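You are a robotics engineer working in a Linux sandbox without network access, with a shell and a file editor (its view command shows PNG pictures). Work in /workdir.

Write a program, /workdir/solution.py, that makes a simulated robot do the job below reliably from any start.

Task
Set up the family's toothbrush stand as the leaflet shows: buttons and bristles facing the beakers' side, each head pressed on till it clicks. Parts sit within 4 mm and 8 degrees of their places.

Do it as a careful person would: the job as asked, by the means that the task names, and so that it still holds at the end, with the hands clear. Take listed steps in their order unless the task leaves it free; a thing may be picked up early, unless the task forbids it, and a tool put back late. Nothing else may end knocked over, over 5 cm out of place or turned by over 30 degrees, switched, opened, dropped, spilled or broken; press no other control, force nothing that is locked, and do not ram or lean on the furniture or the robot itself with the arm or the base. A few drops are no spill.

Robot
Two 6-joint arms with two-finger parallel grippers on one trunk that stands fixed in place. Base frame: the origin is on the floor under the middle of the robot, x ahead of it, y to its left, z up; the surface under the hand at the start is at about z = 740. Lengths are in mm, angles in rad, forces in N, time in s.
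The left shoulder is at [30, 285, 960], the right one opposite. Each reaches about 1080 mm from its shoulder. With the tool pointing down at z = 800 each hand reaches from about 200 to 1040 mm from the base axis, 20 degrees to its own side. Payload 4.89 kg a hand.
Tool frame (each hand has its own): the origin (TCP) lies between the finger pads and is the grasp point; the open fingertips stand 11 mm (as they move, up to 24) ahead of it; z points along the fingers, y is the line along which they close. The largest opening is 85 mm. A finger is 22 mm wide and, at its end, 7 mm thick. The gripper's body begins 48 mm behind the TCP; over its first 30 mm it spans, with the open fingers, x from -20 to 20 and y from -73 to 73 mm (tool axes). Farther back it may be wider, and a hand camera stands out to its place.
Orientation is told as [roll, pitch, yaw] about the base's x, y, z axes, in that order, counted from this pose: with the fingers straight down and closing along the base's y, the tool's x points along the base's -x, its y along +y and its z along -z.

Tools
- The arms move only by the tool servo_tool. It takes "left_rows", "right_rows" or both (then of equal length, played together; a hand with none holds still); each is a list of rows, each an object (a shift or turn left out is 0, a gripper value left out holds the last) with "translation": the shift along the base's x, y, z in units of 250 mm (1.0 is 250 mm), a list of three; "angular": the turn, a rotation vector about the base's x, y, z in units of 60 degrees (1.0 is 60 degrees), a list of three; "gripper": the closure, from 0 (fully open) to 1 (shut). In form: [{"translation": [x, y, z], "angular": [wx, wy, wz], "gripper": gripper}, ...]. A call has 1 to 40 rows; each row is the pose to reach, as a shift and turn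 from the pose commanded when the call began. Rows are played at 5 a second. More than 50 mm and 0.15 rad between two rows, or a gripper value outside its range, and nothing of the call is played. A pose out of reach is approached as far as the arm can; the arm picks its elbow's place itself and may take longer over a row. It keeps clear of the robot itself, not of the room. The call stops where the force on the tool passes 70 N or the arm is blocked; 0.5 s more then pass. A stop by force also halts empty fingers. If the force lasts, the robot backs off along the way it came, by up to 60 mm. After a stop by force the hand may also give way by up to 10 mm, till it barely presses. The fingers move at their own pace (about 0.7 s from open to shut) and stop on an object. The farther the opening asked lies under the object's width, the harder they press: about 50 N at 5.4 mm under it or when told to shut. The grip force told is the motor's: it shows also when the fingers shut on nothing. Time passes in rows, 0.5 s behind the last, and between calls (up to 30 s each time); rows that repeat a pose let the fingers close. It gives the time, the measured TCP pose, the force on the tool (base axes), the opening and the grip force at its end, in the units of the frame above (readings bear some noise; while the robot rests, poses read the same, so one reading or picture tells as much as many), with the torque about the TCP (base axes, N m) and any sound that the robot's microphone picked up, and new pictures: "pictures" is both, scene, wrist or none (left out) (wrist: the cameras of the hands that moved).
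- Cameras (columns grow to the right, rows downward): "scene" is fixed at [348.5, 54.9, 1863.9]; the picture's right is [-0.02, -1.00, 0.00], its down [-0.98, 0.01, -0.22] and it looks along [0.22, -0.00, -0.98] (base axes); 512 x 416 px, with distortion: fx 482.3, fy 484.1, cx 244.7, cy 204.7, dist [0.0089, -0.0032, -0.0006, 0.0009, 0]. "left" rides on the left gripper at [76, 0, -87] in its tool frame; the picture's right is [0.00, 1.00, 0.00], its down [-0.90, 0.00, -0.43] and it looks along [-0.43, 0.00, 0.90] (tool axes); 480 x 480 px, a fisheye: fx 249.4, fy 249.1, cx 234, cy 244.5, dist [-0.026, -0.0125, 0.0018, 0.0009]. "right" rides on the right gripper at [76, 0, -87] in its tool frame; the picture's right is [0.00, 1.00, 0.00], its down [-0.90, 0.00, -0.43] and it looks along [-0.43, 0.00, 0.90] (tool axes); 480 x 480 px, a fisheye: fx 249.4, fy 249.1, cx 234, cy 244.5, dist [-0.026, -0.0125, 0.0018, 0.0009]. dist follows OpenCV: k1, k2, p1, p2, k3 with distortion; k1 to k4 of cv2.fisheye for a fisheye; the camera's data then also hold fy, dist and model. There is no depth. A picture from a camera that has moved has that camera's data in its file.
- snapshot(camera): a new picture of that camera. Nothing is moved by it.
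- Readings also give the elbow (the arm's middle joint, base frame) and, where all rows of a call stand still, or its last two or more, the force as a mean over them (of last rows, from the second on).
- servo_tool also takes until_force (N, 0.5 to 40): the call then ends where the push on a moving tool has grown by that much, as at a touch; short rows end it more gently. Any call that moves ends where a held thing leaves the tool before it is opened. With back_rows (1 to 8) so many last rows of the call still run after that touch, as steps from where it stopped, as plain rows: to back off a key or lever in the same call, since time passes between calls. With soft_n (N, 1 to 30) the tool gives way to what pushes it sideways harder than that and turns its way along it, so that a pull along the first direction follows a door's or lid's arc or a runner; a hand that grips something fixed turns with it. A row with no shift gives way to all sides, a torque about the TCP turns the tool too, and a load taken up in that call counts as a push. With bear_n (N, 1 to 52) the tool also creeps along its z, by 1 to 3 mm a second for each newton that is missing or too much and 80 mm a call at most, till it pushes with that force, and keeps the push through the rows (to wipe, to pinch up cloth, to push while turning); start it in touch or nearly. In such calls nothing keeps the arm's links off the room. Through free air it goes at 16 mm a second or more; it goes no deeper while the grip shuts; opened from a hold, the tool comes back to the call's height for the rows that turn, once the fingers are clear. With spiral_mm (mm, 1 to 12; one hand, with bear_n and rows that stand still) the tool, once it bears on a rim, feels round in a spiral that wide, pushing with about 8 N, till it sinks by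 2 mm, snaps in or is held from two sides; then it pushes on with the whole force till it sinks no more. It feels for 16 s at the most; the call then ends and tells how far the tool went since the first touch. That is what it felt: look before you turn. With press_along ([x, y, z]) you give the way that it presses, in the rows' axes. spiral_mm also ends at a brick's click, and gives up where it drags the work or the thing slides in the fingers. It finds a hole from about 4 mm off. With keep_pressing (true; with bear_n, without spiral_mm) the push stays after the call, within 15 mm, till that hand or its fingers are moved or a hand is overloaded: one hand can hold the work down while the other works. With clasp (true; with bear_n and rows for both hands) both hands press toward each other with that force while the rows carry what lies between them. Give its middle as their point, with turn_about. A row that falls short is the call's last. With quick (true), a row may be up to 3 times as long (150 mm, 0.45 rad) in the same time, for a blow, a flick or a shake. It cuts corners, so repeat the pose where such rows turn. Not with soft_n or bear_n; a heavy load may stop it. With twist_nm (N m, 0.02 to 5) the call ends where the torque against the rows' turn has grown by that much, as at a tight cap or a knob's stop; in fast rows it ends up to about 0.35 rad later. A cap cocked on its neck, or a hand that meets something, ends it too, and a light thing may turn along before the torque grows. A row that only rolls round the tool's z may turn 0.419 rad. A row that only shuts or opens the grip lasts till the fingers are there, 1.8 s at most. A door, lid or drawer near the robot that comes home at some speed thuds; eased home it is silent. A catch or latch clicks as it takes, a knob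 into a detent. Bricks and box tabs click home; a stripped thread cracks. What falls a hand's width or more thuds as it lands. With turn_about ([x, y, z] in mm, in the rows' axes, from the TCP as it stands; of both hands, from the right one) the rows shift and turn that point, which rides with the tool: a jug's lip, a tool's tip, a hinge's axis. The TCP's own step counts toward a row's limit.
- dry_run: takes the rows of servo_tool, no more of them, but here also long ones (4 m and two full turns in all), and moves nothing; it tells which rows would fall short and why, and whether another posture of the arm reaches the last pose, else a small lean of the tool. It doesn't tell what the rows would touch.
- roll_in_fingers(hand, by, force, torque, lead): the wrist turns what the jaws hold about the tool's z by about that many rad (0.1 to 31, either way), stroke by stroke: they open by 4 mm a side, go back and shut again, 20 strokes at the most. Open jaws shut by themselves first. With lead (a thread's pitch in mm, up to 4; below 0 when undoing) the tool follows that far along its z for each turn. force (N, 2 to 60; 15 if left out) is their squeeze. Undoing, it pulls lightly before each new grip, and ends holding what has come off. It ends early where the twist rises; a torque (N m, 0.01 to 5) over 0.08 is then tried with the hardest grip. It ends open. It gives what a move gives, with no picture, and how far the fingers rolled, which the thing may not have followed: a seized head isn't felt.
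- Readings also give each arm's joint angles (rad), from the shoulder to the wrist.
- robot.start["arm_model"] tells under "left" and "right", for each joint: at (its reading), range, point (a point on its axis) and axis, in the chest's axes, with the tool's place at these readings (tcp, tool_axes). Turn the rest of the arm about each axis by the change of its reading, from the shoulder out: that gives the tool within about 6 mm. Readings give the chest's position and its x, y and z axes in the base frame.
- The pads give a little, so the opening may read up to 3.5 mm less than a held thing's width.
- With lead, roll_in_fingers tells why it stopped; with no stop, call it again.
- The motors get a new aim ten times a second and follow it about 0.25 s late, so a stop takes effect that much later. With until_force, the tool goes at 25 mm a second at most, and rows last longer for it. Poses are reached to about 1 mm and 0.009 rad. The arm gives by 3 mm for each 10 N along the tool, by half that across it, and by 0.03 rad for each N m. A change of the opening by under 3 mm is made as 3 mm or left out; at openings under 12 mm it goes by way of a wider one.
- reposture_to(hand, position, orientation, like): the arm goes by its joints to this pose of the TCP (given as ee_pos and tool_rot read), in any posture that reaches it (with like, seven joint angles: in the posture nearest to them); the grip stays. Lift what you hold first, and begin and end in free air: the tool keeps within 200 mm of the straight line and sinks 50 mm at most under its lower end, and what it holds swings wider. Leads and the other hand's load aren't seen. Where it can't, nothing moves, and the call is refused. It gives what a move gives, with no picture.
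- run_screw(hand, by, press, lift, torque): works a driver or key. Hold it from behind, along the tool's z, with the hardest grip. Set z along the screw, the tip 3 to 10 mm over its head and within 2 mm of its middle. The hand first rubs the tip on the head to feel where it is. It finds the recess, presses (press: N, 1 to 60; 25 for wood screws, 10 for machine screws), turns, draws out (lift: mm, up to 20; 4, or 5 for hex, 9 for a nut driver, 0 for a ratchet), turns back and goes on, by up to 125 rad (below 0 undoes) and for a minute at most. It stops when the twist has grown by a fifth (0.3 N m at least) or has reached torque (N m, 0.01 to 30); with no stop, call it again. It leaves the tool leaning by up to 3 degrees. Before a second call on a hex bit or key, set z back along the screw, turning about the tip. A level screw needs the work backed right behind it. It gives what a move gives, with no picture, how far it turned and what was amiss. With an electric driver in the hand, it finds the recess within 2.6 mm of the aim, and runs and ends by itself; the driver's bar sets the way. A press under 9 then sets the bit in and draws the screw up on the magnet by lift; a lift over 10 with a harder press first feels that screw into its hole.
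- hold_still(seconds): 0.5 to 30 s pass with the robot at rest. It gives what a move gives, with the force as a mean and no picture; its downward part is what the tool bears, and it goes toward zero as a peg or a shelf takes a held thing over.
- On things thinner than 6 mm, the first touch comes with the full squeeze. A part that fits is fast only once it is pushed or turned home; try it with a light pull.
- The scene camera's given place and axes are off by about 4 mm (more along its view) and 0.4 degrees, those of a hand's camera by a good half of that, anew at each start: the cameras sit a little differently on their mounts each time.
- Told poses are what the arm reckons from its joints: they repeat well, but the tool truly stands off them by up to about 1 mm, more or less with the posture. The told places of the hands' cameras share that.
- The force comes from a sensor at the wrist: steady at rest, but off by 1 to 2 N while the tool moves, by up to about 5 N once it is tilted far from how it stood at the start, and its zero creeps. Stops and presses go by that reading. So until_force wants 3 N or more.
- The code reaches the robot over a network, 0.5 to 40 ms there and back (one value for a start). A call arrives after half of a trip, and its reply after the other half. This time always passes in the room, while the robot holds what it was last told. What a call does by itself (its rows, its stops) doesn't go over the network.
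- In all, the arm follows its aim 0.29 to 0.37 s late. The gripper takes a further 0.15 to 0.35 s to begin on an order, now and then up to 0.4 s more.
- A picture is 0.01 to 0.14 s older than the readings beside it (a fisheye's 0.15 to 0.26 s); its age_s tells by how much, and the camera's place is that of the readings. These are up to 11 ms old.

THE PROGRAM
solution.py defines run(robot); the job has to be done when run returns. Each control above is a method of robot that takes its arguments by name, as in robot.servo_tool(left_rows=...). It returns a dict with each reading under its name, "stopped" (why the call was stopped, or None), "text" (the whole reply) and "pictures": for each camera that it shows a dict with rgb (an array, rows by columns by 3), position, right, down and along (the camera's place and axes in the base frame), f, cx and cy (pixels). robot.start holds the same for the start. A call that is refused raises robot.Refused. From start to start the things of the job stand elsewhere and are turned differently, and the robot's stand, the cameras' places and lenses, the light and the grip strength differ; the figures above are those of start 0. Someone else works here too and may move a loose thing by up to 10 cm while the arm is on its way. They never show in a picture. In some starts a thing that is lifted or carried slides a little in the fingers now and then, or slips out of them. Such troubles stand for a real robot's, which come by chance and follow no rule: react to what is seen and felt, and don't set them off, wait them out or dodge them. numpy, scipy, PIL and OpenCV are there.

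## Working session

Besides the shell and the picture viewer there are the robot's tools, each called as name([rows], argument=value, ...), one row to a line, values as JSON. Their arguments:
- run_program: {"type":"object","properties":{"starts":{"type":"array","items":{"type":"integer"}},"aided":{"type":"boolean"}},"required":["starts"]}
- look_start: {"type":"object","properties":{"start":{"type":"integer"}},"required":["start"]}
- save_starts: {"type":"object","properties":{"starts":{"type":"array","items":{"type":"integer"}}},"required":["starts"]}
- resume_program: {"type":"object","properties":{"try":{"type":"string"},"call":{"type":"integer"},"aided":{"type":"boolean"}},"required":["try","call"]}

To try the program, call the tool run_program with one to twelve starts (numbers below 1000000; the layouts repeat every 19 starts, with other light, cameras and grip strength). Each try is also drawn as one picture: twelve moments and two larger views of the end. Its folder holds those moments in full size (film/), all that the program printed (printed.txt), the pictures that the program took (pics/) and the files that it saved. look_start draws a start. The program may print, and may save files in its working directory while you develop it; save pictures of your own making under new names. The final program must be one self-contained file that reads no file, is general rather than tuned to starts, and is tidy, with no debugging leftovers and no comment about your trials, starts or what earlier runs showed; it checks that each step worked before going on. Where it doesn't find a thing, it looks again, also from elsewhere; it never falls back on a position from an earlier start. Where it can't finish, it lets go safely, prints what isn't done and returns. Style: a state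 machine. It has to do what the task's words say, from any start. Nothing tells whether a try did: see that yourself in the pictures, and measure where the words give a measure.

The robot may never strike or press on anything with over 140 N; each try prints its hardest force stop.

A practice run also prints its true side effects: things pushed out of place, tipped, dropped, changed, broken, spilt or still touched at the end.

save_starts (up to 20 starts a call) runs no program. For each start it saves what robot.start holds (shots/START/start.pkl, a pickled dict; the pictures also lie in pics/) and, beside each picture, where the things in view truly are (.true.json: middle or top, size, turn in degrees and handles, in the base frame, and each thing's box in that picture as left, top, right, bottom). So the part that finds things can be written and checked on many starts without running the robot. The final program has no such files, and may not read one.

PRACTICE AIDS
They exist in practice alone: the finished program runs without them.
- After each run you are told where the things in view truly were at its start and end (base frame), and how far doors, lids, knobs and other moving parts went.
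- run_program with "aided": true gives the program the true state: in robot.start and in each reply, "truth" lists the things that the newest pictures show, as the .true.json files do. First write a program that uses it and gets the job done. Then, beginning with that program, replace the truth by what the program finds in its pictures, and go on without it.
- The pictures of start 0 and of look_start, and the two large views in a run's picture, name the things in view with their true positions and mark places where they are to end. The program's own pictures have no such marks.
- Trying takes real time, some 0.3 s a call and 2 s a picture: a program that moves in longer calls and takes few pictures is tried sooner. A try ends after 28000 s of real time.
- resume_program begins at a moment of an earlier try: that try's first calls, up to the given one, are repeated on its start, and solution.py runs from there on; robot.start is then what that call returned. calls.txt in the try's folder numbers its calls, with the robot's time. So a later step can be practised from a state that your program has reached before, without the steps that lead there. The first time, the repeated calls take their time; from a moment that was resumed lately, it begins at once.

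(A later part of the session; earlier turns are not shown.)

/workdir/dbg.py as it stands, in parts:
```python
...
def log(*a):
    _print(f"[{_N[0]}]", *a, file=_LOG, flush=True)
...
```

run_program(starts=[2,3,4,5,6,7,8,9])

```text
start 2: the program ran to its end; ended at 1141 s after 583 calls; force stops 0; side effects: none; picture: runs/014_start2/film.png
truly, at the start (base frame, mm): toothbrush stand middle [771.0, 94.0, 760.0], turned 177.0 degrees; pink toothbrush handle middle [768.0, 409.0, 819.0], turned -108.0 degrees; pink marker ring middle [752.0, -462.0, 744.0], turned 25.0 degrees; head cover middle [619.0, 259.0, 753.0], turned 115.0 degrees; blue toothbrush handle middle [780.0, 239.0, 819.0], turned -88.0 degrees; blue marker ring middle [761.0, -59.0, 744.0], turned -168.0 degrees; head cover middle [661.0, 210.0, 753.0], turned 17.0 degrees; green toothbrush handle middle [614.0, 210.0, 819.0], turned -62.0 degrees; green marker ring middle [526.0, -240.0, 744.0], turned 55.0 degrees; head cover middle [545.0, 320.0, 753.0], turned 47.0 degrees; purple rinsing beaker middle [863.0, 320.0, 780.0], turned -105.0 degrees; teal rinsing beaker middle [537.0, 388.0, 780.0], turned -94.0 degrees; clear hood middle [758.0, -330.0, 779.0], turned 90.0 degrees; red toothpaste tube middle [504.0, 48.0, 806.0], turned 105.0 degrees; brush head middle [614.0, -183.0, 788.0], turned -88.0 degrees; brush head middle [616.0, -229.0, 788.0], turned -88.0 degrees
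truly, at the end (base frame, mm): toothbrush stand middle [771.0, 94.0, 760.0], turned 177.0 degrees; pink toothbrush handle middle [874.0, 51.0, 827.0], turned 177.0 degrees; head cover middle [874.0, 56.0, 945.0], turned 177.0 degrees; blue toothbrush handle middle [814.0, 54.0, 827.0], turned 177.0 degrees; head cover middle [815.0, 60.0, 945.0], turned -3.0 degrees; green toothbrush handle middle [754.0, 57.0, 827.0], turned 177.0 degrees; green marker ring middle [754.0, 57.0, 882.0], turned 55.0 degrees; head cover middle [754.0, 63.0, 945.0], turned -4.0 degrees; purple rinsing beaker middle [877.0, 119.0, 788.0], turned -114.0 degrees; teal rinsing beaker middle [788.0, 111.0, 793.0], turned -75.0 degrees; clear hood middle [684.0, 130.0, 802.0], turned 177.0 degrees; red toothpaste tube middle [669.0, 62.0, 814.0], turned 175.0 degrees; brush head middle [814.0, 57.0, 921.0], turned 177.0 degrees; brush head middle [754.0, 61.0, 921.0], turned 177.0 degrees; brush head middle [874.0, 54.0, 921.0], turned 178.0 degrees; brush head middle [704.0, 127.0, 802.0], turned 177.0 degrees
[348] Insert: the head doesn't go into its place
[390] Click: the spare head 1 doesn't click
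[582] Not done: spare head 1

start 3: the program ran to its end; ended at 1114 s after 588 calls; force stops 0; side effects: none; picture: runs/014_start3/film.png
truly, at the start (base frame, mm): toothbrush stand middle [746.0, -1.0, 760.0], turned -90.0 degrees; pink toothbrush handle middle [924.0, 318.0, 819.0], turned -84.0 degrees; pink marker ring middle [612.0, 116.0, 744.0], turned 174.0 degrees; head cover middle [591.0, 448.0, 753.0], turned -48.0 degrees; blue toothbrush handle middle [742.0, 198.0, 819.0], turned -80.0 degrees; blue marker ring middle [632.0, -421.0, 744.0], turned 41.0 degrees; head cover middle [619.0, 159.0, 753.0], turned 129.0 degrees; green toothbrush handle middle [989.0, 298.0, 819.0], turned -59.0 degrees; green marker ring middle [598.0, -91.0, 744.0], turned 157.0 degrees; head cover middle [768.0, 356.0, 753.0], turned -96.0 degrees; purple rinsing beaker middle [835.0, 233.0, 780.0], turned -14.0 degrees; teal rinsing beaker middle [609.0, 348.0, 780.0], turned 161.0 degrees; clear hood middle [584.0, -351.0, 779.0], turned 90.0 degrees; red toothpaste tube middle [606.0, -133.0, 806.0], turned 179.0 degrees; brush head middle [821.0, -190.0, 788.0], turned -117.0 degrees; brush head middle [801.0, -231.0, 788.0], turned -117.0 degrees
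truly, at the end (base frame, mm): toothbrush stand middle [746.0, -1.0, 760.0], turned -90.0 degrees; pink toothbrush handle middle [784.0, 104.0, 827.0], turned -90.0 degrees; pink marker ring middle [784.0, 105.0, 882.0], turned -179.0 degrees; head cover middle [779.0, -16.0, 945.0], turned -91.0 degrees; blue toothbrush handle middle [784.0, 44.0, 827.0], turned -89.0 degrees; blue marker ring middle [783.0, 44.0, 882.0], turned 39.0 degrees; head cover middle [778.0, 44.0, 945.0], turned 90.0 degrees; green toothbrush handle middle [784.0, -16.0, 827.0], turned -90.0 degrees; green marker ring middle [784.0, -17.0, 882.0], turned 155.0 degrees; head cover middle [779.0, 104.0, 945.0], turned -90.0 degrees; purple rinsing beaker middle [714.0, 103.0, 788.0], turned -11.0 degrees; teal rinsing beaker middle [715.0, 27.0, 788.0], turned 162.0 degrees; clear hood middle [715.0, -88.0, 802.0], turned 90.0 degrees; red toothpaste tube middle [784.0, -101.0, 814.0], turned -87.0 degrees; brush head middle [781.0, -16.0, 921.0], turned -90.0 degrees; brush head middle [718.0, -71.0, 797.0], turned -90.0 degrees
[341] Insert: the head doesn't go into its place
[491] Insert: the hood doesn't go into its place
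[587] The toothbrush stand is set up.

start 4: the program ran to its end; ended at 1673 s after 821 calls; force stops 0; side effects: none; picture: runs/014_start4/film.png
truly, at the start (base frame, mm): toothbrush stand middle [627.0, 80.0, 760.0], turned 106.0 degrees; pink toothbrush handle middle [702.0, 441.0, 819.0], turned -83.0 degrees; pink marker ring middle [442.0, -22.0, 744.0], turned 75.0 degrees; head cover middle [574.0, 283.0, 753.0], turned 164.0 degrees; blue toothbrush handle middle [772.0, 141.0, 819.0], turned -95.0 degrees; blue marker ring middle [485.0, 122.0, 744.0], turned -180.0 degrees; head cover middle [706.0, 289.0, 753.0], turned 98.0 degrees; green toothbrush handle middle [785.0, 260.0, 819.0], turned -92.0 degrees; green marker ring middle [598.0, -137.0, 744.0], turned -28.0 degrees; head cover middle [720.0, 372.0, 753.0], turned -82.0 degrees; purple rinsing beaker middle [455.0, 209.0, 780.0], turned 89.0 degrees; teal rinsing beaker middle [411.0, 299.0, 780.0], turned -69.0 degrees; clear hood middle [445.0, -123.0, 779.0], turned -20.0 degrees; red toothpaste tube middle [463.0, -222.0, 806.0], turned -125.0 degrees; brush head middle [546.0, -135.0, 788.0], turned -95.0 degrees; brush head middle [541.0, -181.0, 788.0], turned -95.0 degrees
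truly, at the end (base frame, mm): toothbrush stand middle [627.0, 80.0, 760.0], turned 106.0 degrees; pink toothbrush handle middle [620.0, -32.0, 827.0], turned 107.0 degrees; pink marker ring middle [620.0, -32.0, 882.0], turned 70.0 degrees; head cover middle [574.0, 283.0, 753.0], turned 164.0 degrees; blue toothbrush handle middle [567.0, 7.0, 781.0], turned -90.0 degrees; head cover middle [590.0, 84.0, 945.0], turned 106.0 degrees; green toothbrush handle middle [587.0, 83.0, 827.0], turned -76.0 degrees; green marker ring middle [587.0, 84.0, 882.0], turned -25.0 degrees; head cover middle [625.0, -30.0, 945.0], turned -74.0 degrees; purple rinsing beaker middle [685.0, -11.0, 788.0], turned 94.0 degrees; teal rinsing beaker middle [662.0, 62.0, 788.0], turned -73.0 degrees; clear hood middle [631.0, 173.0, 805.0], turned -73.0 degrees; red toothpaste tube middle [562.0, 165.0, 814.0], turned -74.0 degrees; brush head middle [590.0, 84.0, 921.0], turned 107.0 degrees; brush head middle [634.0, 155.0, 798.0], turned 106.0 degrees; brush head middle [624.0, 190.0, 798.0], turned 106.0 degrees
[157] Insert: the blue handle doesn't go into its place
[248] Settle: the green handle doesn't go into its place
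[276] Approach: the blue handle can't be made out
[370] Verify: the blue ring has not stayed in its place
[517] Insert: the head doesn't go into its place
[786] Carry: the left arm stopped in row 5 (left hand): the held thing left the tool; the commanded pose is now the measured one
[820] Not done: blue handle, blue ring, head on the blue handle, cover on the blue handle

start 5: the program ran to its end; ended at 1318 s after 564 calls; force stops 0; side effects: none; picture: runs/014_start5/film.png
truly, at the start (base frame, mm): toothbrush stand middle [767.0, 66.0, 760.0], turned 86.0 degrees; pink toothbrush handle middle [842.0, 459.0, 819.0], turned -101.0 degrees; pink marker ring middle [531.0, -38.0, 744.0], turned -130.0 degrees; head cover middle [898.0, 484.0, 753.0], turned 165.0 degrees; blue toothbrush handle middle [623.0, 390.0, 819.0], turned -85.0 degrees; blue marker ring middle [458.0, -52.0, 744.0], turned 37.0 degrees; head cover middle [469.0, 307.0, 753.0], turned -100.0 degrees; green toothbrush handle middle [676.0, 379.0, 819.0], turned -109.0 degrees; green marker ring middle [618.0, -361.0, 744.0], turned -22.0 degrees; head cover middle [579.0, 291.0, 753.0], turned -156.0 degrees; purple rinsing beaker middle [483.0, 184.0, 780.0], turned -152.0 degrees; teal rinsing beaker middle [546.0, 415.0, 780.0], turned 180.0 degrees; clear hood middle [766.0, -249.0, 779.0], turned -130.0 degrees; red toothpaste tube middle [552.0, 27.0, 806.0], turned -17.0 degrees; brush head middle [635.0, -103.0, 788.0], turned -104.0 degrees; brush head middle [623.0, -147.0, 788.0], turned -104.0 degrees
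truly, at the end (base frame, mm): toothbrush stand middle [767.0, 66.0, 760.0], turned 86.0 degrees; pink toothbrush handle middle [721.0, -36.0, 827.0], turned 86.0 degrees; head cover middle [898.0, 484.0, 753.0], turned 165.0 degrees; blue toothbrush handle middle [649.0, 28.0, 767.0], turned 87.0 degrees; head cover middle [727.0, -36.0, 945.0], turned -94.0 degrees; green toothbrush handle middle [730.0, 84.0, 827.0], turned 86.0 degrees; green marker ring middle [730.0, 84.0, 882.0], turned -39.0 degrees; head cover middle [579.0, 291.0, 753.0], turned -156.0 degrees; purple rinsing beaker middle [789.0, -39.0, 788.0], turned -160.0 degrees; teal rinsing beaker middle [857.0, 6.0, 765.0], turned 6.0 degrees; clear hood middle [803.0, 151.0, 802.0], turned -94.0 degrees; red toothpaste tube middle [735.0, 169.0, 814.0], turned -95.0 degrees; brush head middle [802.0, 170.0, 797.0], turned 86.0 degrees; brush head middle [799.0, 134.0, 798.0], turned 87.0 degrees; brush head middle [789.0, 52.0, 770.0], turned -39.0 degrees; brush head middle [662.0, 112.0, 749.0], turned 46.0 degrees
[238] Click: the head on the blue handle doesn't click
[329] Click: the head on the green handle doesn't click
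[563] Not done: blue handle, blue ring, head on the blue handle, head on the green handle, cover on the blue handle, cover on the green handle, teal beaker

start 6: the program ran to its end; ended at 1428 s after 737 calls; force stops 0; side effects: none; picture: runs/014_start6/film.png
truly, at the start (base frame, mm): toothbrush stand middle [718.0, 19.0, 760.0], turned -59.0 degrees; pink toothbrush handle middle [923.0, 375.0, 819.0], turned -110.0 degrees; pink marker ring middle [589.0, -218.0, 744.0], turned -127.0 degrees; head cover middle [559.0, 304.0, 753.0], turned -104.0 degrees; blue toothbrush handle middle [936.0, 134.0, 819.0], turned -88.0 degrees; blue marker ring middle [844.0, -448.0, 744.0], turned -149.0 degrees; head cover middle [636.0, 499.0, 753.0], turned 115.0 degrees; green toothbrush handle middle [816.0, 332.0, 819.0], turned -62.0 degrees; green marker ring middle [583.0, -394.0, 744.0], turned -33.0 degrees; head cover middle [693.0, 495.0, 753.0], turned 130.0 degrees; purple rinsing beaker middle [530.0, 86.0, 780.0], turned -126.0 degrees; teal rinsing beaker middle [932.0, 205.0, 780.0], turned -121.0 degrees; clear hood middle [797.0, -289.0, 779.0], turned 6.0 degrees; red toothpaste tube middle [767.0, -190.0, 806.0], turned 84.0 degrees; brush head middle [700.0, -209.0, 788.0], turned -104.0 degrees; brush head middle [689.0, -254.0, 788.0], turned -104.0 degrees
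truly, at the end (base frame, mm): toothbrush stand middle [718.0, 19.0, 760.0], turned -59.0 degrees; pink toothbrush handle middle [697.0, 129.0, 827.0], turned -61.0 degrees; pink marker ring middle [697.0, 128.0, 882.0], turned -130.0 degrees; head cover middle [693.0, 126.0, 945.0], turned -60.0 degrees; blue toothbrush handle middle [728.0, 77.0, 827.0], turned -59.0 degrees; blue marker ring middle [728.0, 77.0, 882.0], turned -149.0 degrees; head cover middle [723.0, 74.0, 945.0], turned 120.0 degrees; green toothbrush handle middle [758.0, 26.0, 827.0], turned -59.0 degrees; green marker ring middle [757.0, 25.0, 882.0], turned -30.0 degrees; head cover middle [754.0, 24.0, 945.0], turned 121.0 degrees; purple rinsing beaker middle [639.0, 93.0, 788.0], turned -122.0 degrees; teal rinsing beaker middle [677.0, 28.0, 788.0], turned -124.0 degrees; clear hood middle [737.0, -71.0, 802.0], turned -59.0 degrees; red toothpaste tube middle [801.0, -49.0, 814.0], turned 119.0 degrees; brush head middle [729.0, -56.0, 798.0], turned -60.0 degrees; brush head middle [747.0, -87.0, 797.0], turned -59.0 degrees
[134] Insert: the green handle doesn't go into its place
[223] Insert: the green handle doesn't go into its place
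[278] Settle: the green handle doesn't go into its place
[453] Approach: the cover is not where it was
[657] The hood doesn't sit right.
[736] The toothbrush stand is set up.

start 7: the program ran to its end; ended at 1470 s after 671 calls; force stops 0; side effects: none; picture: runs/014_start7/film.png
truly, at the start (base frame, mm): toothbrush stand middle [653.0, 2.0, 760.0], turned 102.0 degrees; pink toothbrush handle middle [765.0, 360.0, 819.0], turned -63.0 degrees; pink marker ring middle [493.0, -58.0, 744.0], turned -140.0 degrees; head cover middle [488.0, 231.0, 753.0], turned 55.0 degrees; blue toothbrush handle middle [732.0, 219.0, 819.0], turned -116.0 degrees; blue marker ring middle [845.0, -304.0, 744.0], turned 105.0 degrees; head cover middle [518.0, 45.0, 753.0], turned -173.0 degrees; green toothbrush handle middle [670.0, 320.0, 819.0], turned -122.0 degrees; green marker ring middle [489.0, -388.0, 744.0], turned 137.0 degrees; head cover middle [874.0, 365.0, 753.0], turned 154.0 degrees; purple rinsing beaker middle [659.0, 454.0, 780.0], turned 116.0 degrees; teal rinsing beaker middle [489.0, 305.0, 780.0], turned 110.0 degrees; clear hood middle [504.0, -161.0, 779.0], turned -108.0 degrees; red toothpaste tube middle [585.0, -254.0, 806.0], turned 4.0 degrees; brush head middle [715.0, -206.0, 788.0], turned -86.0 degrees; brush head middle [718.0, -252.0, 788.0], turned -86.0 degrees
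truly, at the end (base frame, mm): toothbrush stand middle [653.0, 2.0, 760.0], turned 102.0 degrees; pink toothbrush handle middle [637.0, -108.0, 827.0], turned 102.0 degrees; pink marker ring middle [637.0, -109.0, 882.0], turned -137.0 degrees; head cover middle [618.0, 9.0, 945.0], turned 102.0 degrees; blue toothbrush handle middle [625.0, -50.0, 827.0], turned -79.0 degrees; blue marker ring middle [625.0, -50.0, 882.0], turned 97.0 degrees; head cover middle [631.0, -49.0, 945.0], turned 103.0 degrees; green toothbrush handle middle [613.0, 9.0, 827.0], turned -78.0 degrees; green marker ring middle [613.0, 8.0, 882.0], turned 134.0 degrees; head cover middle [641.0, -107.0, 945.0], turned 102.0 degrees; purple rinsing beaker middle [704.0, -93.0, 788.0], turned 112.0 degrees; teal rinsing beaker middle [689.0, -19.0, 788.0], turned 114.0 degrees; clear hood middle [665.0, 94.0, 802.0], turned -78.0 degrees; red toothpaste tube middle [594.0, 92.0, 814.0], turned -79.0 degrees; brush head middle [640.0, -107.0, 922.0], turned 102.0 degrees; brush head middle [666.0, 76.0, 798.0], turned 102.0 degrees
[108] Settle: the blue handle doesn't go into its place
[186] Grasp: the fingers meet something on their way down to the pink ring
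[213] Carry: the left arm stopped in row 40 (left hand): the held thing left the tool; the commanded pose is now the measured one
[242] Approach: the green handle can't be made out
[308] Approach: the pink ring is not where it was
[584] Settle: the left arm stopped in row 7 (left hand): the held thing left the tool; the commanded pose is now the measured one
[670] The toothbrush stand is set up.

start 8: the program ran to its end; ended at 1721 s after 940 calls; force stops 0; side effects: none; picture: runs/014_start8/film.png
truly, at the start (base frame, mm): toothbrush stand middle [737.0, 110.0, 760.0], turned 103.0 degrees; pink toothbrush handle middle [790.0, 457.0, 819.0], turned -111.0 degrees; pink marker ring middle [859.0, -88.0, 744.0], turned -166.0 degrees; head cover middle [757.0, 319.0, 753.0], turned -126.0 degrees; blue toothbrush handle middle [900.0, 295.0, 819.0], turned -110.0 degrees; blue marker ring middle [790.0, -196.0, 744.0], turned -63.0 degrees; head cover middle [941.0, 419.0, 753.0], turned 58.0 degrees; green toothbrush handle middle [799.0, 404.0, 819.0], turned -84.0 degrees; green marker ring middle [756.0, -339.0, 744.0], turned 61.0 degrees; head cover middle [597.0, 306.0, 753.0], turned -116.0 degrees; purple rinsing beaker middle [885.0, 519.0, 780.0], turned 1.0 degrees; teal rinsing beaker middle [717.0, 415.0, 780.0], turned 14.0 degrees; clear hood middle [841.0, -135.0, 779.0], turned -2.0 degrees; red toothpaste tube middle [591.0, -201.0, 806.0], turned -90.0 degrees; brush head middle [701.0, -151.0, 788.0], turned -90.0 degrees; brush head middle [701.0, -197.0, 788.0], turned -90.0 degrees
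truly, at the end (base frame, mm): toothbrush stand middle [737.0, 110.0, 760.0], turned 103.0 degrees; pink toothbrush handle middle [723.0, -1.0, 827.0], turned 102.0 degrees; pink marker ring middle [723.0, 0.0, 882.0], turned 176.0 degrees; head cover middle [601.0, 1.0, 753.0], turned -77.0 degrees; blue toothbrush handle middle [710.0, 58.0, 827.0], turned -78.0 degrees; blue marker ring middle [710.0, 58.0, 882.0], turned -71.0 degrees; head cover middle [728.0, 1.0, 945.0], turned 102.0 degrees; green toothbrush handle middle [697.0, 116.0, 827.0], turned 101.0 degrees; green marker ring middle [697.0, 116.0, 882.0], turned 60.0 degrees; head cover middle [645.0, 346.0, 753.0], turned -121.0 degrees; purple rinsing beaker middle [885.0, 519.0, 780.0], turned 1.0 degrees; teal rinsing beaker middle [717.0, 415.0, 780.0], turned 14.0 degrees; clear hood middle [841.0, -135.0, 779.0], turned -2.0 degrees; red toothpaste tube middle [591.0, -201.0, 806.0], turned -90.0 degrees; brush head middle [726.0, 0.0, 921.0], turned 103.0 degrees; brush head middle [713.0, 58.0, 921.0], turned 103.0 degrees
[102] Insert: the pink handle doesn't go into its place
[205] Insert: the left arm stopped in row 5 (left hand): the held thing left the tool; the commanded pose is now the measured one
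[303] Insert: the blue handle doesn't go into its place
[394] Insert: the blue handle doesn't go into its place
[542] Insert: the green handle doesn't go into its place
[594] Settle: the green handle doesn't go into its place
[683] Insert: the green handle doesn't go into its place
[857] Approach: the cover is not where it was
[935] Settle: the cover doesn't go into its place
[935] Not done: cover on the blue handle, cover on the green handle, spare head 1, spare head 2, hood, purple beaker, teal beaker, tube

start 9: the program ran to its end; ended at 838 s after 391 calls; force stops 0; side effects: none; picture: runs/014_start9/film.png
truly, at the start (base frame, mm): toothbrush stand middle [592.0, 22.0, 760.0], turned -113.0 degrees; pink toothbrush handle middle [885.0, 321.0, 819.0], turned -72.0 degrees; pink marker ring middle [763.0, -174.0, 744.0], turned -72.0 degrees; head cover middle [502.0, 415.0, 753.0], turned 88.0 degrees; blue toothbrush handle middle [780.0, 225.0, 819.0], turned -68.0 degrees; blue marker ring middle [460.0, -306.0, 744.0], turned -50.0 degrees; head cover middle [805.0, 435.0, 753.0], turned -73.0 degrees; green toothbrush handle middle [874.0, 257.0, 819.0], turned -73.0 degrees; green marker ring middle [565.0, -390.0, 744.0], turned -101.0 degrees; head cover middle [523.0, 314.0, 753.0], turned -21.0 degrees; purple rinsing beaker middle [791.0, 36.0, 780.0], turned 67.0 degrees; teal rinsing beaker middle [549.0, 541.0, 780.0], turned 101.0 degrees; clear hood middle [528.0, -249.0, 779.0], turned 171.0 degrees; red toothpaste tube middle [741.0, -344.0, 806.0], turned 46.0 degrees; brush head middle [655.0, -185.0, 788.0], turned -94.0 degrees; brush head middle [651.0, -231.0, 788.0], turned -94.0 degrees
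truly, at the end (base frame, mm): toothbrush stand middle [592.0, 22.0, 760.0], turned -113.0 degrees; pink toothbrush handle middle [668.0, 103.0, 827.0], turned -114.0 degrees; pink marker ring middle [668.0, 103.0, 882.0], turned -69.0 degrees; head cover middle [663.0, 105.0, 945.0], turned 66.0 degrees; blue toothbrush handle middle [644.0, 48.0, 827.0], turned -113.0 degrees; blue marker ring middle [645.0, 48.0, 882.0], turned -58.0 degrees; head cover middle [641.0, 50.0, 945.0], turned -112.0 degrees; green toothbrush handle middle [620.0, -7.0, 827.0], turned -114.0 degrees; green marker ring middle [620.0, -6.0, 882.0], turned -100.0 degrees; head cover middle [618.0, -4.0, 945.0], turned -113.0 degrees; purple rinsing beaker middle [605.0, 129.0, 788.0], turned 66.0 degrees; teal rinsing beaker middle [574.0, 61.0, 788.0], turned 105.0 degrees; clear hood middle [529.0, -49.0, 806.0], turned -113.0 degrees; red toothpaste tube middle [587.0, -85.0, 814.0], turned 67.0 degrees; brush head middle [641.0, 49.0, 921.0], turned -113.0 degrees; brush head middle [618.0, -6.0, 921.0], turned -113.0 degrees
[390] The toothbrush stand is set up.
```

```bash
cd /workdir; cat > lg.sh <<'E'
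#!/bin/bash
# lg.sh run from to [grep-v pattern]
awk -v a=$2 -v b=$3 '{n=substr($1,2,length($1)-2)+0; if(n>=a&&n<=b) print}' runs/$1/log.txt | grep -vE "found \[|trim|${4:-zzzz}" | cut -c1-150
E
chmod +x lg.sh; ./lg.sh 014_start4 15 130 "refit stand" | head -70; echo; ./lg.sh 014_start8 15 75 "refit stand"
```

```text
[15] calibrated right 0.9 [627.4  79.9] [-0.4  0.8 -2.4]
[15] == pink handle left 90 0.4 0
[19]   refit pink handle 0.8 0.3 -0.0 / -0.0 0.0 1.3 0.68 0.81 0.99 224
[22] grip 27.2 22.3 [0.1 0.2 0.1]
[22]   refit pink handle 0.2 0.6 0.0 / -0.3 0.1 0.1 0.61 0.78 0.97 252
[24]   refit pink handle -0.5 0.0 -1.1 / -0.0 0.1 0.1 0.52 0.63 0.94 248
[24]   miss 1.3 -1.7 62.9 / -0.2 -0.5 0.2
[26]   refit pink handle -0.0 0.0 -0.4 / 0.1 -3.1 0.1 0.57 0.67 0.87 225
[26]   miss 0.2 5.4 26.3 / 3.1 -0.0 -0.2
[28]   refit pink handle 0.4 0.0 -1.1 / 0.0 -0.3 0.1 0.64 0.67 0.86 217
[28]   miss -0.1 -0.3 26.9 / 0.2 0.2 -0.2
[30]   insert [0 0] 21.2 of 22.0 [-0.2  0.   1.1]
[32]   refit pink handle 0.1 0.0 0.5 / -0.0 2.9 0.1 0.70 0.63 0.95 250
[32]   miss 0.5 0.6 64.1 / -0.0 -0.2 0.3
[34]   refit pink handle 0.2 0.0 -0.4 / 0.0 -0.8 0.1 0.64 0.67 0.86 218
[34]   miss -0.2 -1.1 27.0 / -0.5 -0.0 -0.2
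[36]   refit pink handle 0.3 0.0 -0.9 / -0.0 -0.5 0.1 0.64 0.67 0.87 218
[36]   miss -0.6 0.2 27.2 / 0.2 0.2 -0.2
[38]   insert [0 0] 21.6 of 22.0 [-0.8  0.2  0.9]
[40]   refit pink handle 0.0 0.0 0.5 / -0.0 2.8 0.0 0.70 0.62 0.94 246
[40]   miss 0.0 0.5 64.3 / 0.0 -0.1 0.2
[42]   refit pink handle 0.0 0.0 0.1 / 0.0 0.1 0.1 0.66 0.67 0.91 232
[42]   miss -0.1 0.2 26.5 / 0.0 -0.1 0.2
[44]   insert [0 0] 21.4 of 22.0 [-0.3  0.6  0.6]
[47]   insert [1.1 0.6] 21.5 of 22.0 [-0.8  0.2  0.7]
[50]   insert [0.  1.3] 21.2 of 22.0 [-0.1  1.   0.5]
[53]   insert [-1.1  0.6] 21.0 of 22.0 [0.2 0.9 0.1]
[56]   insert [-1.1 -0.6] 21.2 of 22.0 [-0.6  0.5  0.3]
[59]   insert [-0.  -1.3] 21.3 of 22.0 [-0.7  0.3  0.9]
[62]   insert [ 1.1 -0.7] 21.2 of 22.0 [-0.4  0.5  0.3]
[64]   refit pink handle -0.3 0.0 0.9 / -0.0 0.5 0.1 0.67 0.71 0.89 231
[64]   miss 1.4 -0.8 64.2 / 0.0 -0.1 -0.3
[66]   refit pink handle 0.4 0.0 -1.0 / -0.0 -0.7 0.0 0.64 0.65 0.87 218
[66]   miss 0.7 0.2 26.8 / 0.0 -0.1 -0.3
[68]   insert [0 0] 21.1 of 22.0 [-0.5  0.5  1. ]
[70]   refit pink handle -0.1 0.0 0.8 / -0.1 2.7 0.1 0.67 0.61 0.89 233
[70]   miss 0.2 0.1 64.6 / 0.0 -0.1 0.2
[72]   refit pink handle 0.2 0.0 -0.3 / 0.0 -0.0 0.1 0.62 0.65 0.84 216
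[72]   miss 0.1 -0.2 26.8 / 0.0 -0.1 0.2
[74]   insert [0 0] 21.2 of 22.0 [-0.6  0.9  1.1]
[77]   insert [2.4 0.8] 21.5 of 22.0 [0.2 0.  0.4]
[80]   insert [1.5 2. ] 18.6 of 22.0 [-0.5 -0.4 -1. ]
[83]   insert [0.  2.5] -0.6 of 22.0 [-0.2  0.2  0.4]
[84]   refit pink handle 0.3 0.0 0.3 / -0.0 1.8 0.1 0.57 0.61 0.75 158
[84]   settle -0.6 [-0.   0.1  0. ]
[86]   refit pink handle -0.3 0.7 -0.5 / -0.4 0.1 2.6 0.61 0.71 0.92 141
[86]   verify 0.0 -0.0 0.0 / -0.0 -0.0 0.0 (array([0.7]), array([0.8])) 
[86] == blue handle left 90 3.3 20
[89]   refit blue handle 1.6 0.5 0.0 / -0.0 0.0 -0.1 0.40 0.78 0.97 232
[92] grip 27.2 22.2 [-1.6  0.5  1. ]
[92]   refit blue handle 0.3 0.6 0.0 / -0.4 0.1 -1.0 0.51 0.76 0.94 265
[94]   refit blue handle 1.4 -0.0 -2.0 / 0.0 -5.8 -0.0 0.42 0.58 0.75 206
[94]   miss 0.0 11.1 62.2 / 5.8 0.2 0.2
[96]   refit blue handle -1.2 0.0 2.3 / -0.1 3.0 0.0 0.51 0.57 0.78 216
[96]   miss -0.1 -0.4 27.3 / 0.1 0.0 0.2
[98]   insert [0 0] 18.6 of 22.0 [-0.2  0.3 -0.2]
[100]   refit blue handle -0.1 0.0 1.1 / -0.0 2.0 -0.0 0.53 0.54 0.78 216
[100]   miss 0.1 0.4 64.1 / 0.1 0.0 -0.3
[102]   refit blue handle -0.7 0.0 1.6 / -0.0 3.0 -0.0 0.52 0.57 0.73 202
[102]   miss -0.2 -0.3 26.6 / -0.1 0.1 0.1
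[104]   insert [0 0] 18.5 of 22.0 [-0.1  0.3  0.1]
[106]   refit blue handle 0.0 0.0 0.9 / -0.0 1.9 -0.1 0.54 0.54 0.78 216
[106]   miss -0.2 0.2 63.9 / -0.1 0.1 0.1
[108]   refit blue handle -0.8 0.0 1.7 / -0.1 3.3 -0.0 0.52 0.57 0.74 206
[108]   miss -0.5 -0.5 26.4 / -0.1 0.1 0.1
[110]   insert [0 0] 18.5 of 22.0 [-0.6  0.6  0.6]
[111]   push [608.8  27.3 885.6] [-1.6  1.4  7.8] 
[113]   refit blue handle 0.7 0.0 -0.1 / -0.0 2.9 -0.1 0.54 0.64 0.82 225
[113]   settle 19.1 [-0.1  0.   0. ]
[114]   refit blue handle -0.7 0.0 2.1 / 0.0 2.6 -0.0 0.54 0.53 0.78 216

[15] calibrated left 0.92 [736.6 109.8] [ 0.3 -0.2 -0.4]
[15] == pink handle left 90 2.2 0
[18]   refit pink handle 0.4 0.4 -0.0 / -0.0 0.0 -0.4 0.56 0.88 0.99 220
[21] grip 27.1 28.4 [-0.6  1.1  0.3]
[21]   refit pink handle 0.2 1.1 0.0 / -0.3 0.0 -0.4 0.34 0.81 0.98 250
[23]   refit pink handle -0.2 0.0 -0.1 / -0.1 0.2 0.2 0.58 0.64 0.93 235
[23]   miss 1.6 0.0 64.1 / -0.1 -0.4 -0.0
[25]   refit pink handle 0.4 0.0 -1.7 / 0.0 -3.7 0.1 0.55 0.69 0.85 210
[25]   miss 0.3 6.9 25.1 / 3.7 -0.3 0.1
[27]   refit pink handle 0.3 0.0 -0.5 / 0.0 0.2 0.0 0.65 0.66 0.84 207
[27]   miss 0.1 0.4 27.5 / 0.2 0.0 0.0
[29]   insert [0 0] 19.3 of 22.0 [-0.2  0.5  1.5]
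[31]   refit pink handle -0.6 0.0 1.9 / -0.1 1.6 0.1 0.71 0.72 0.91 230
[31]   miss -0.1 0.3 64.3 / 0.2 0.0 0.0
[33]   refit pink handle 0.5 -0.0 -0.9 / 0.0 0.4 -0.0 0.66 0.68 0.84 208
[33]   miss 0.2 0.2 26.8 / 0.2 0.0 0.1
[35]   insert [0 0] 19.0 of 22.0 [-0.6  0.7  1.7]
[37]   refit pink handle -0.4 0.0 1.3 / -0.1 1.6 0.0 0.72 0.73 0.93 233
[37]   miss 0.2 -0.7 64.0 / -0.3 -0.1 0.0
[39]   refit pink handle -0.3 0.0 1.1 / -0.0 0.7 0.1 0.66 0.66 0.87 215
[39]   miss 0.5 -0.4 27.0 / -0.3 -0.1 0.0
[41]   insert [0 0] 19.0 of 22.0 [0.1 0.6 0.8]
[44]   insert [1.1 0.6] 18.9 of 22.0 [-0.9  0.5  0.6]
[47]   insert [0.  1.3] 18.8 of 22.0 [-0.4  0.3  1. ]
[50]   insert [-1.1  0.6] 18.9 of 22.0 [-0.7  0.9  1.1]
[53]   insert [-1.1 -0.6] 18.9 of 22.0 [-0.9  0.7  1.3]
[56]   insert [-0.  -1.3] 19.0 of 22.0 [-0.2  0.8  0.4]
[59]   insert [ 1.1 -0.7] 19.0 of 22.0 [-0.5  0.8  1. ]
[61]   refit pink handle -0.7 0.0 2.1 / -0.1 1.3 0.1 0.74 0.73 0.91 228
[61]   miss 0.7 0.3 64.3 / 0.2 -0.0 0.0
[63]   refit pink handle 0.6 -0.0 -0.8 / 0.0 0.7 -0.0 0.66 0.68 0.85 211
[63]   miss -0.1 -0.0 26.8 / 0.2 0.0 0.1
[65]   insert [0 0] 18.7 of 22.0 [-0.3  0.9  1.3]
[67]   refit pink handle -0.7 0.0 2.1 / -0.1 1.3 0.1 0.74 0.73 0.90 227
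[67]   miss 0.2 0.5 65.0 / 0.2 0.0 0.0
[69]   refit pink handle 0.6 -0.0 -0.9 / 0.0 0.3 -0.0 0.67 0.68 0.85 210
[69]   miss 0.5 -0.5 26.7 / -0.2 -0.1 0.0
[71]   insert [0 0] 19.0 of 22.0 [0.  0.1 1.3]
[74]   insert [2.4 0.8] 19.5 of 22.0 [-0.1  0.3  0.6]
```

```bash
cd /workdir && ls && wc -l src/*.py
```

```text
base.py
build.py
cal.pkl
col.py
dbg.py
dev.py
e1.py
ed.py
exp.py
fit1.py
h.py
kin.py
kv.py
lf.py
lg.sh
mont.py
ortho.py
p1.py
p2.py
p3.py
pics
runs
s1.py
s2.py
s3.py
sf.py
sh.py
shots
solution.py
src
start0
t1.py
t2.py
t3.py
tr.py
v
w1.py
w2.py
w3.py
w4.py
w5.py
w6.py
w7.py
w8.py
w9.py
worlds.pkl
x1.py
  272 src/geometry.py
  298 src/job.py
  393 src/machine.py
  109 src/motion.py
  253 src/planning.py
  500 src/vision.py
 1825 total
```

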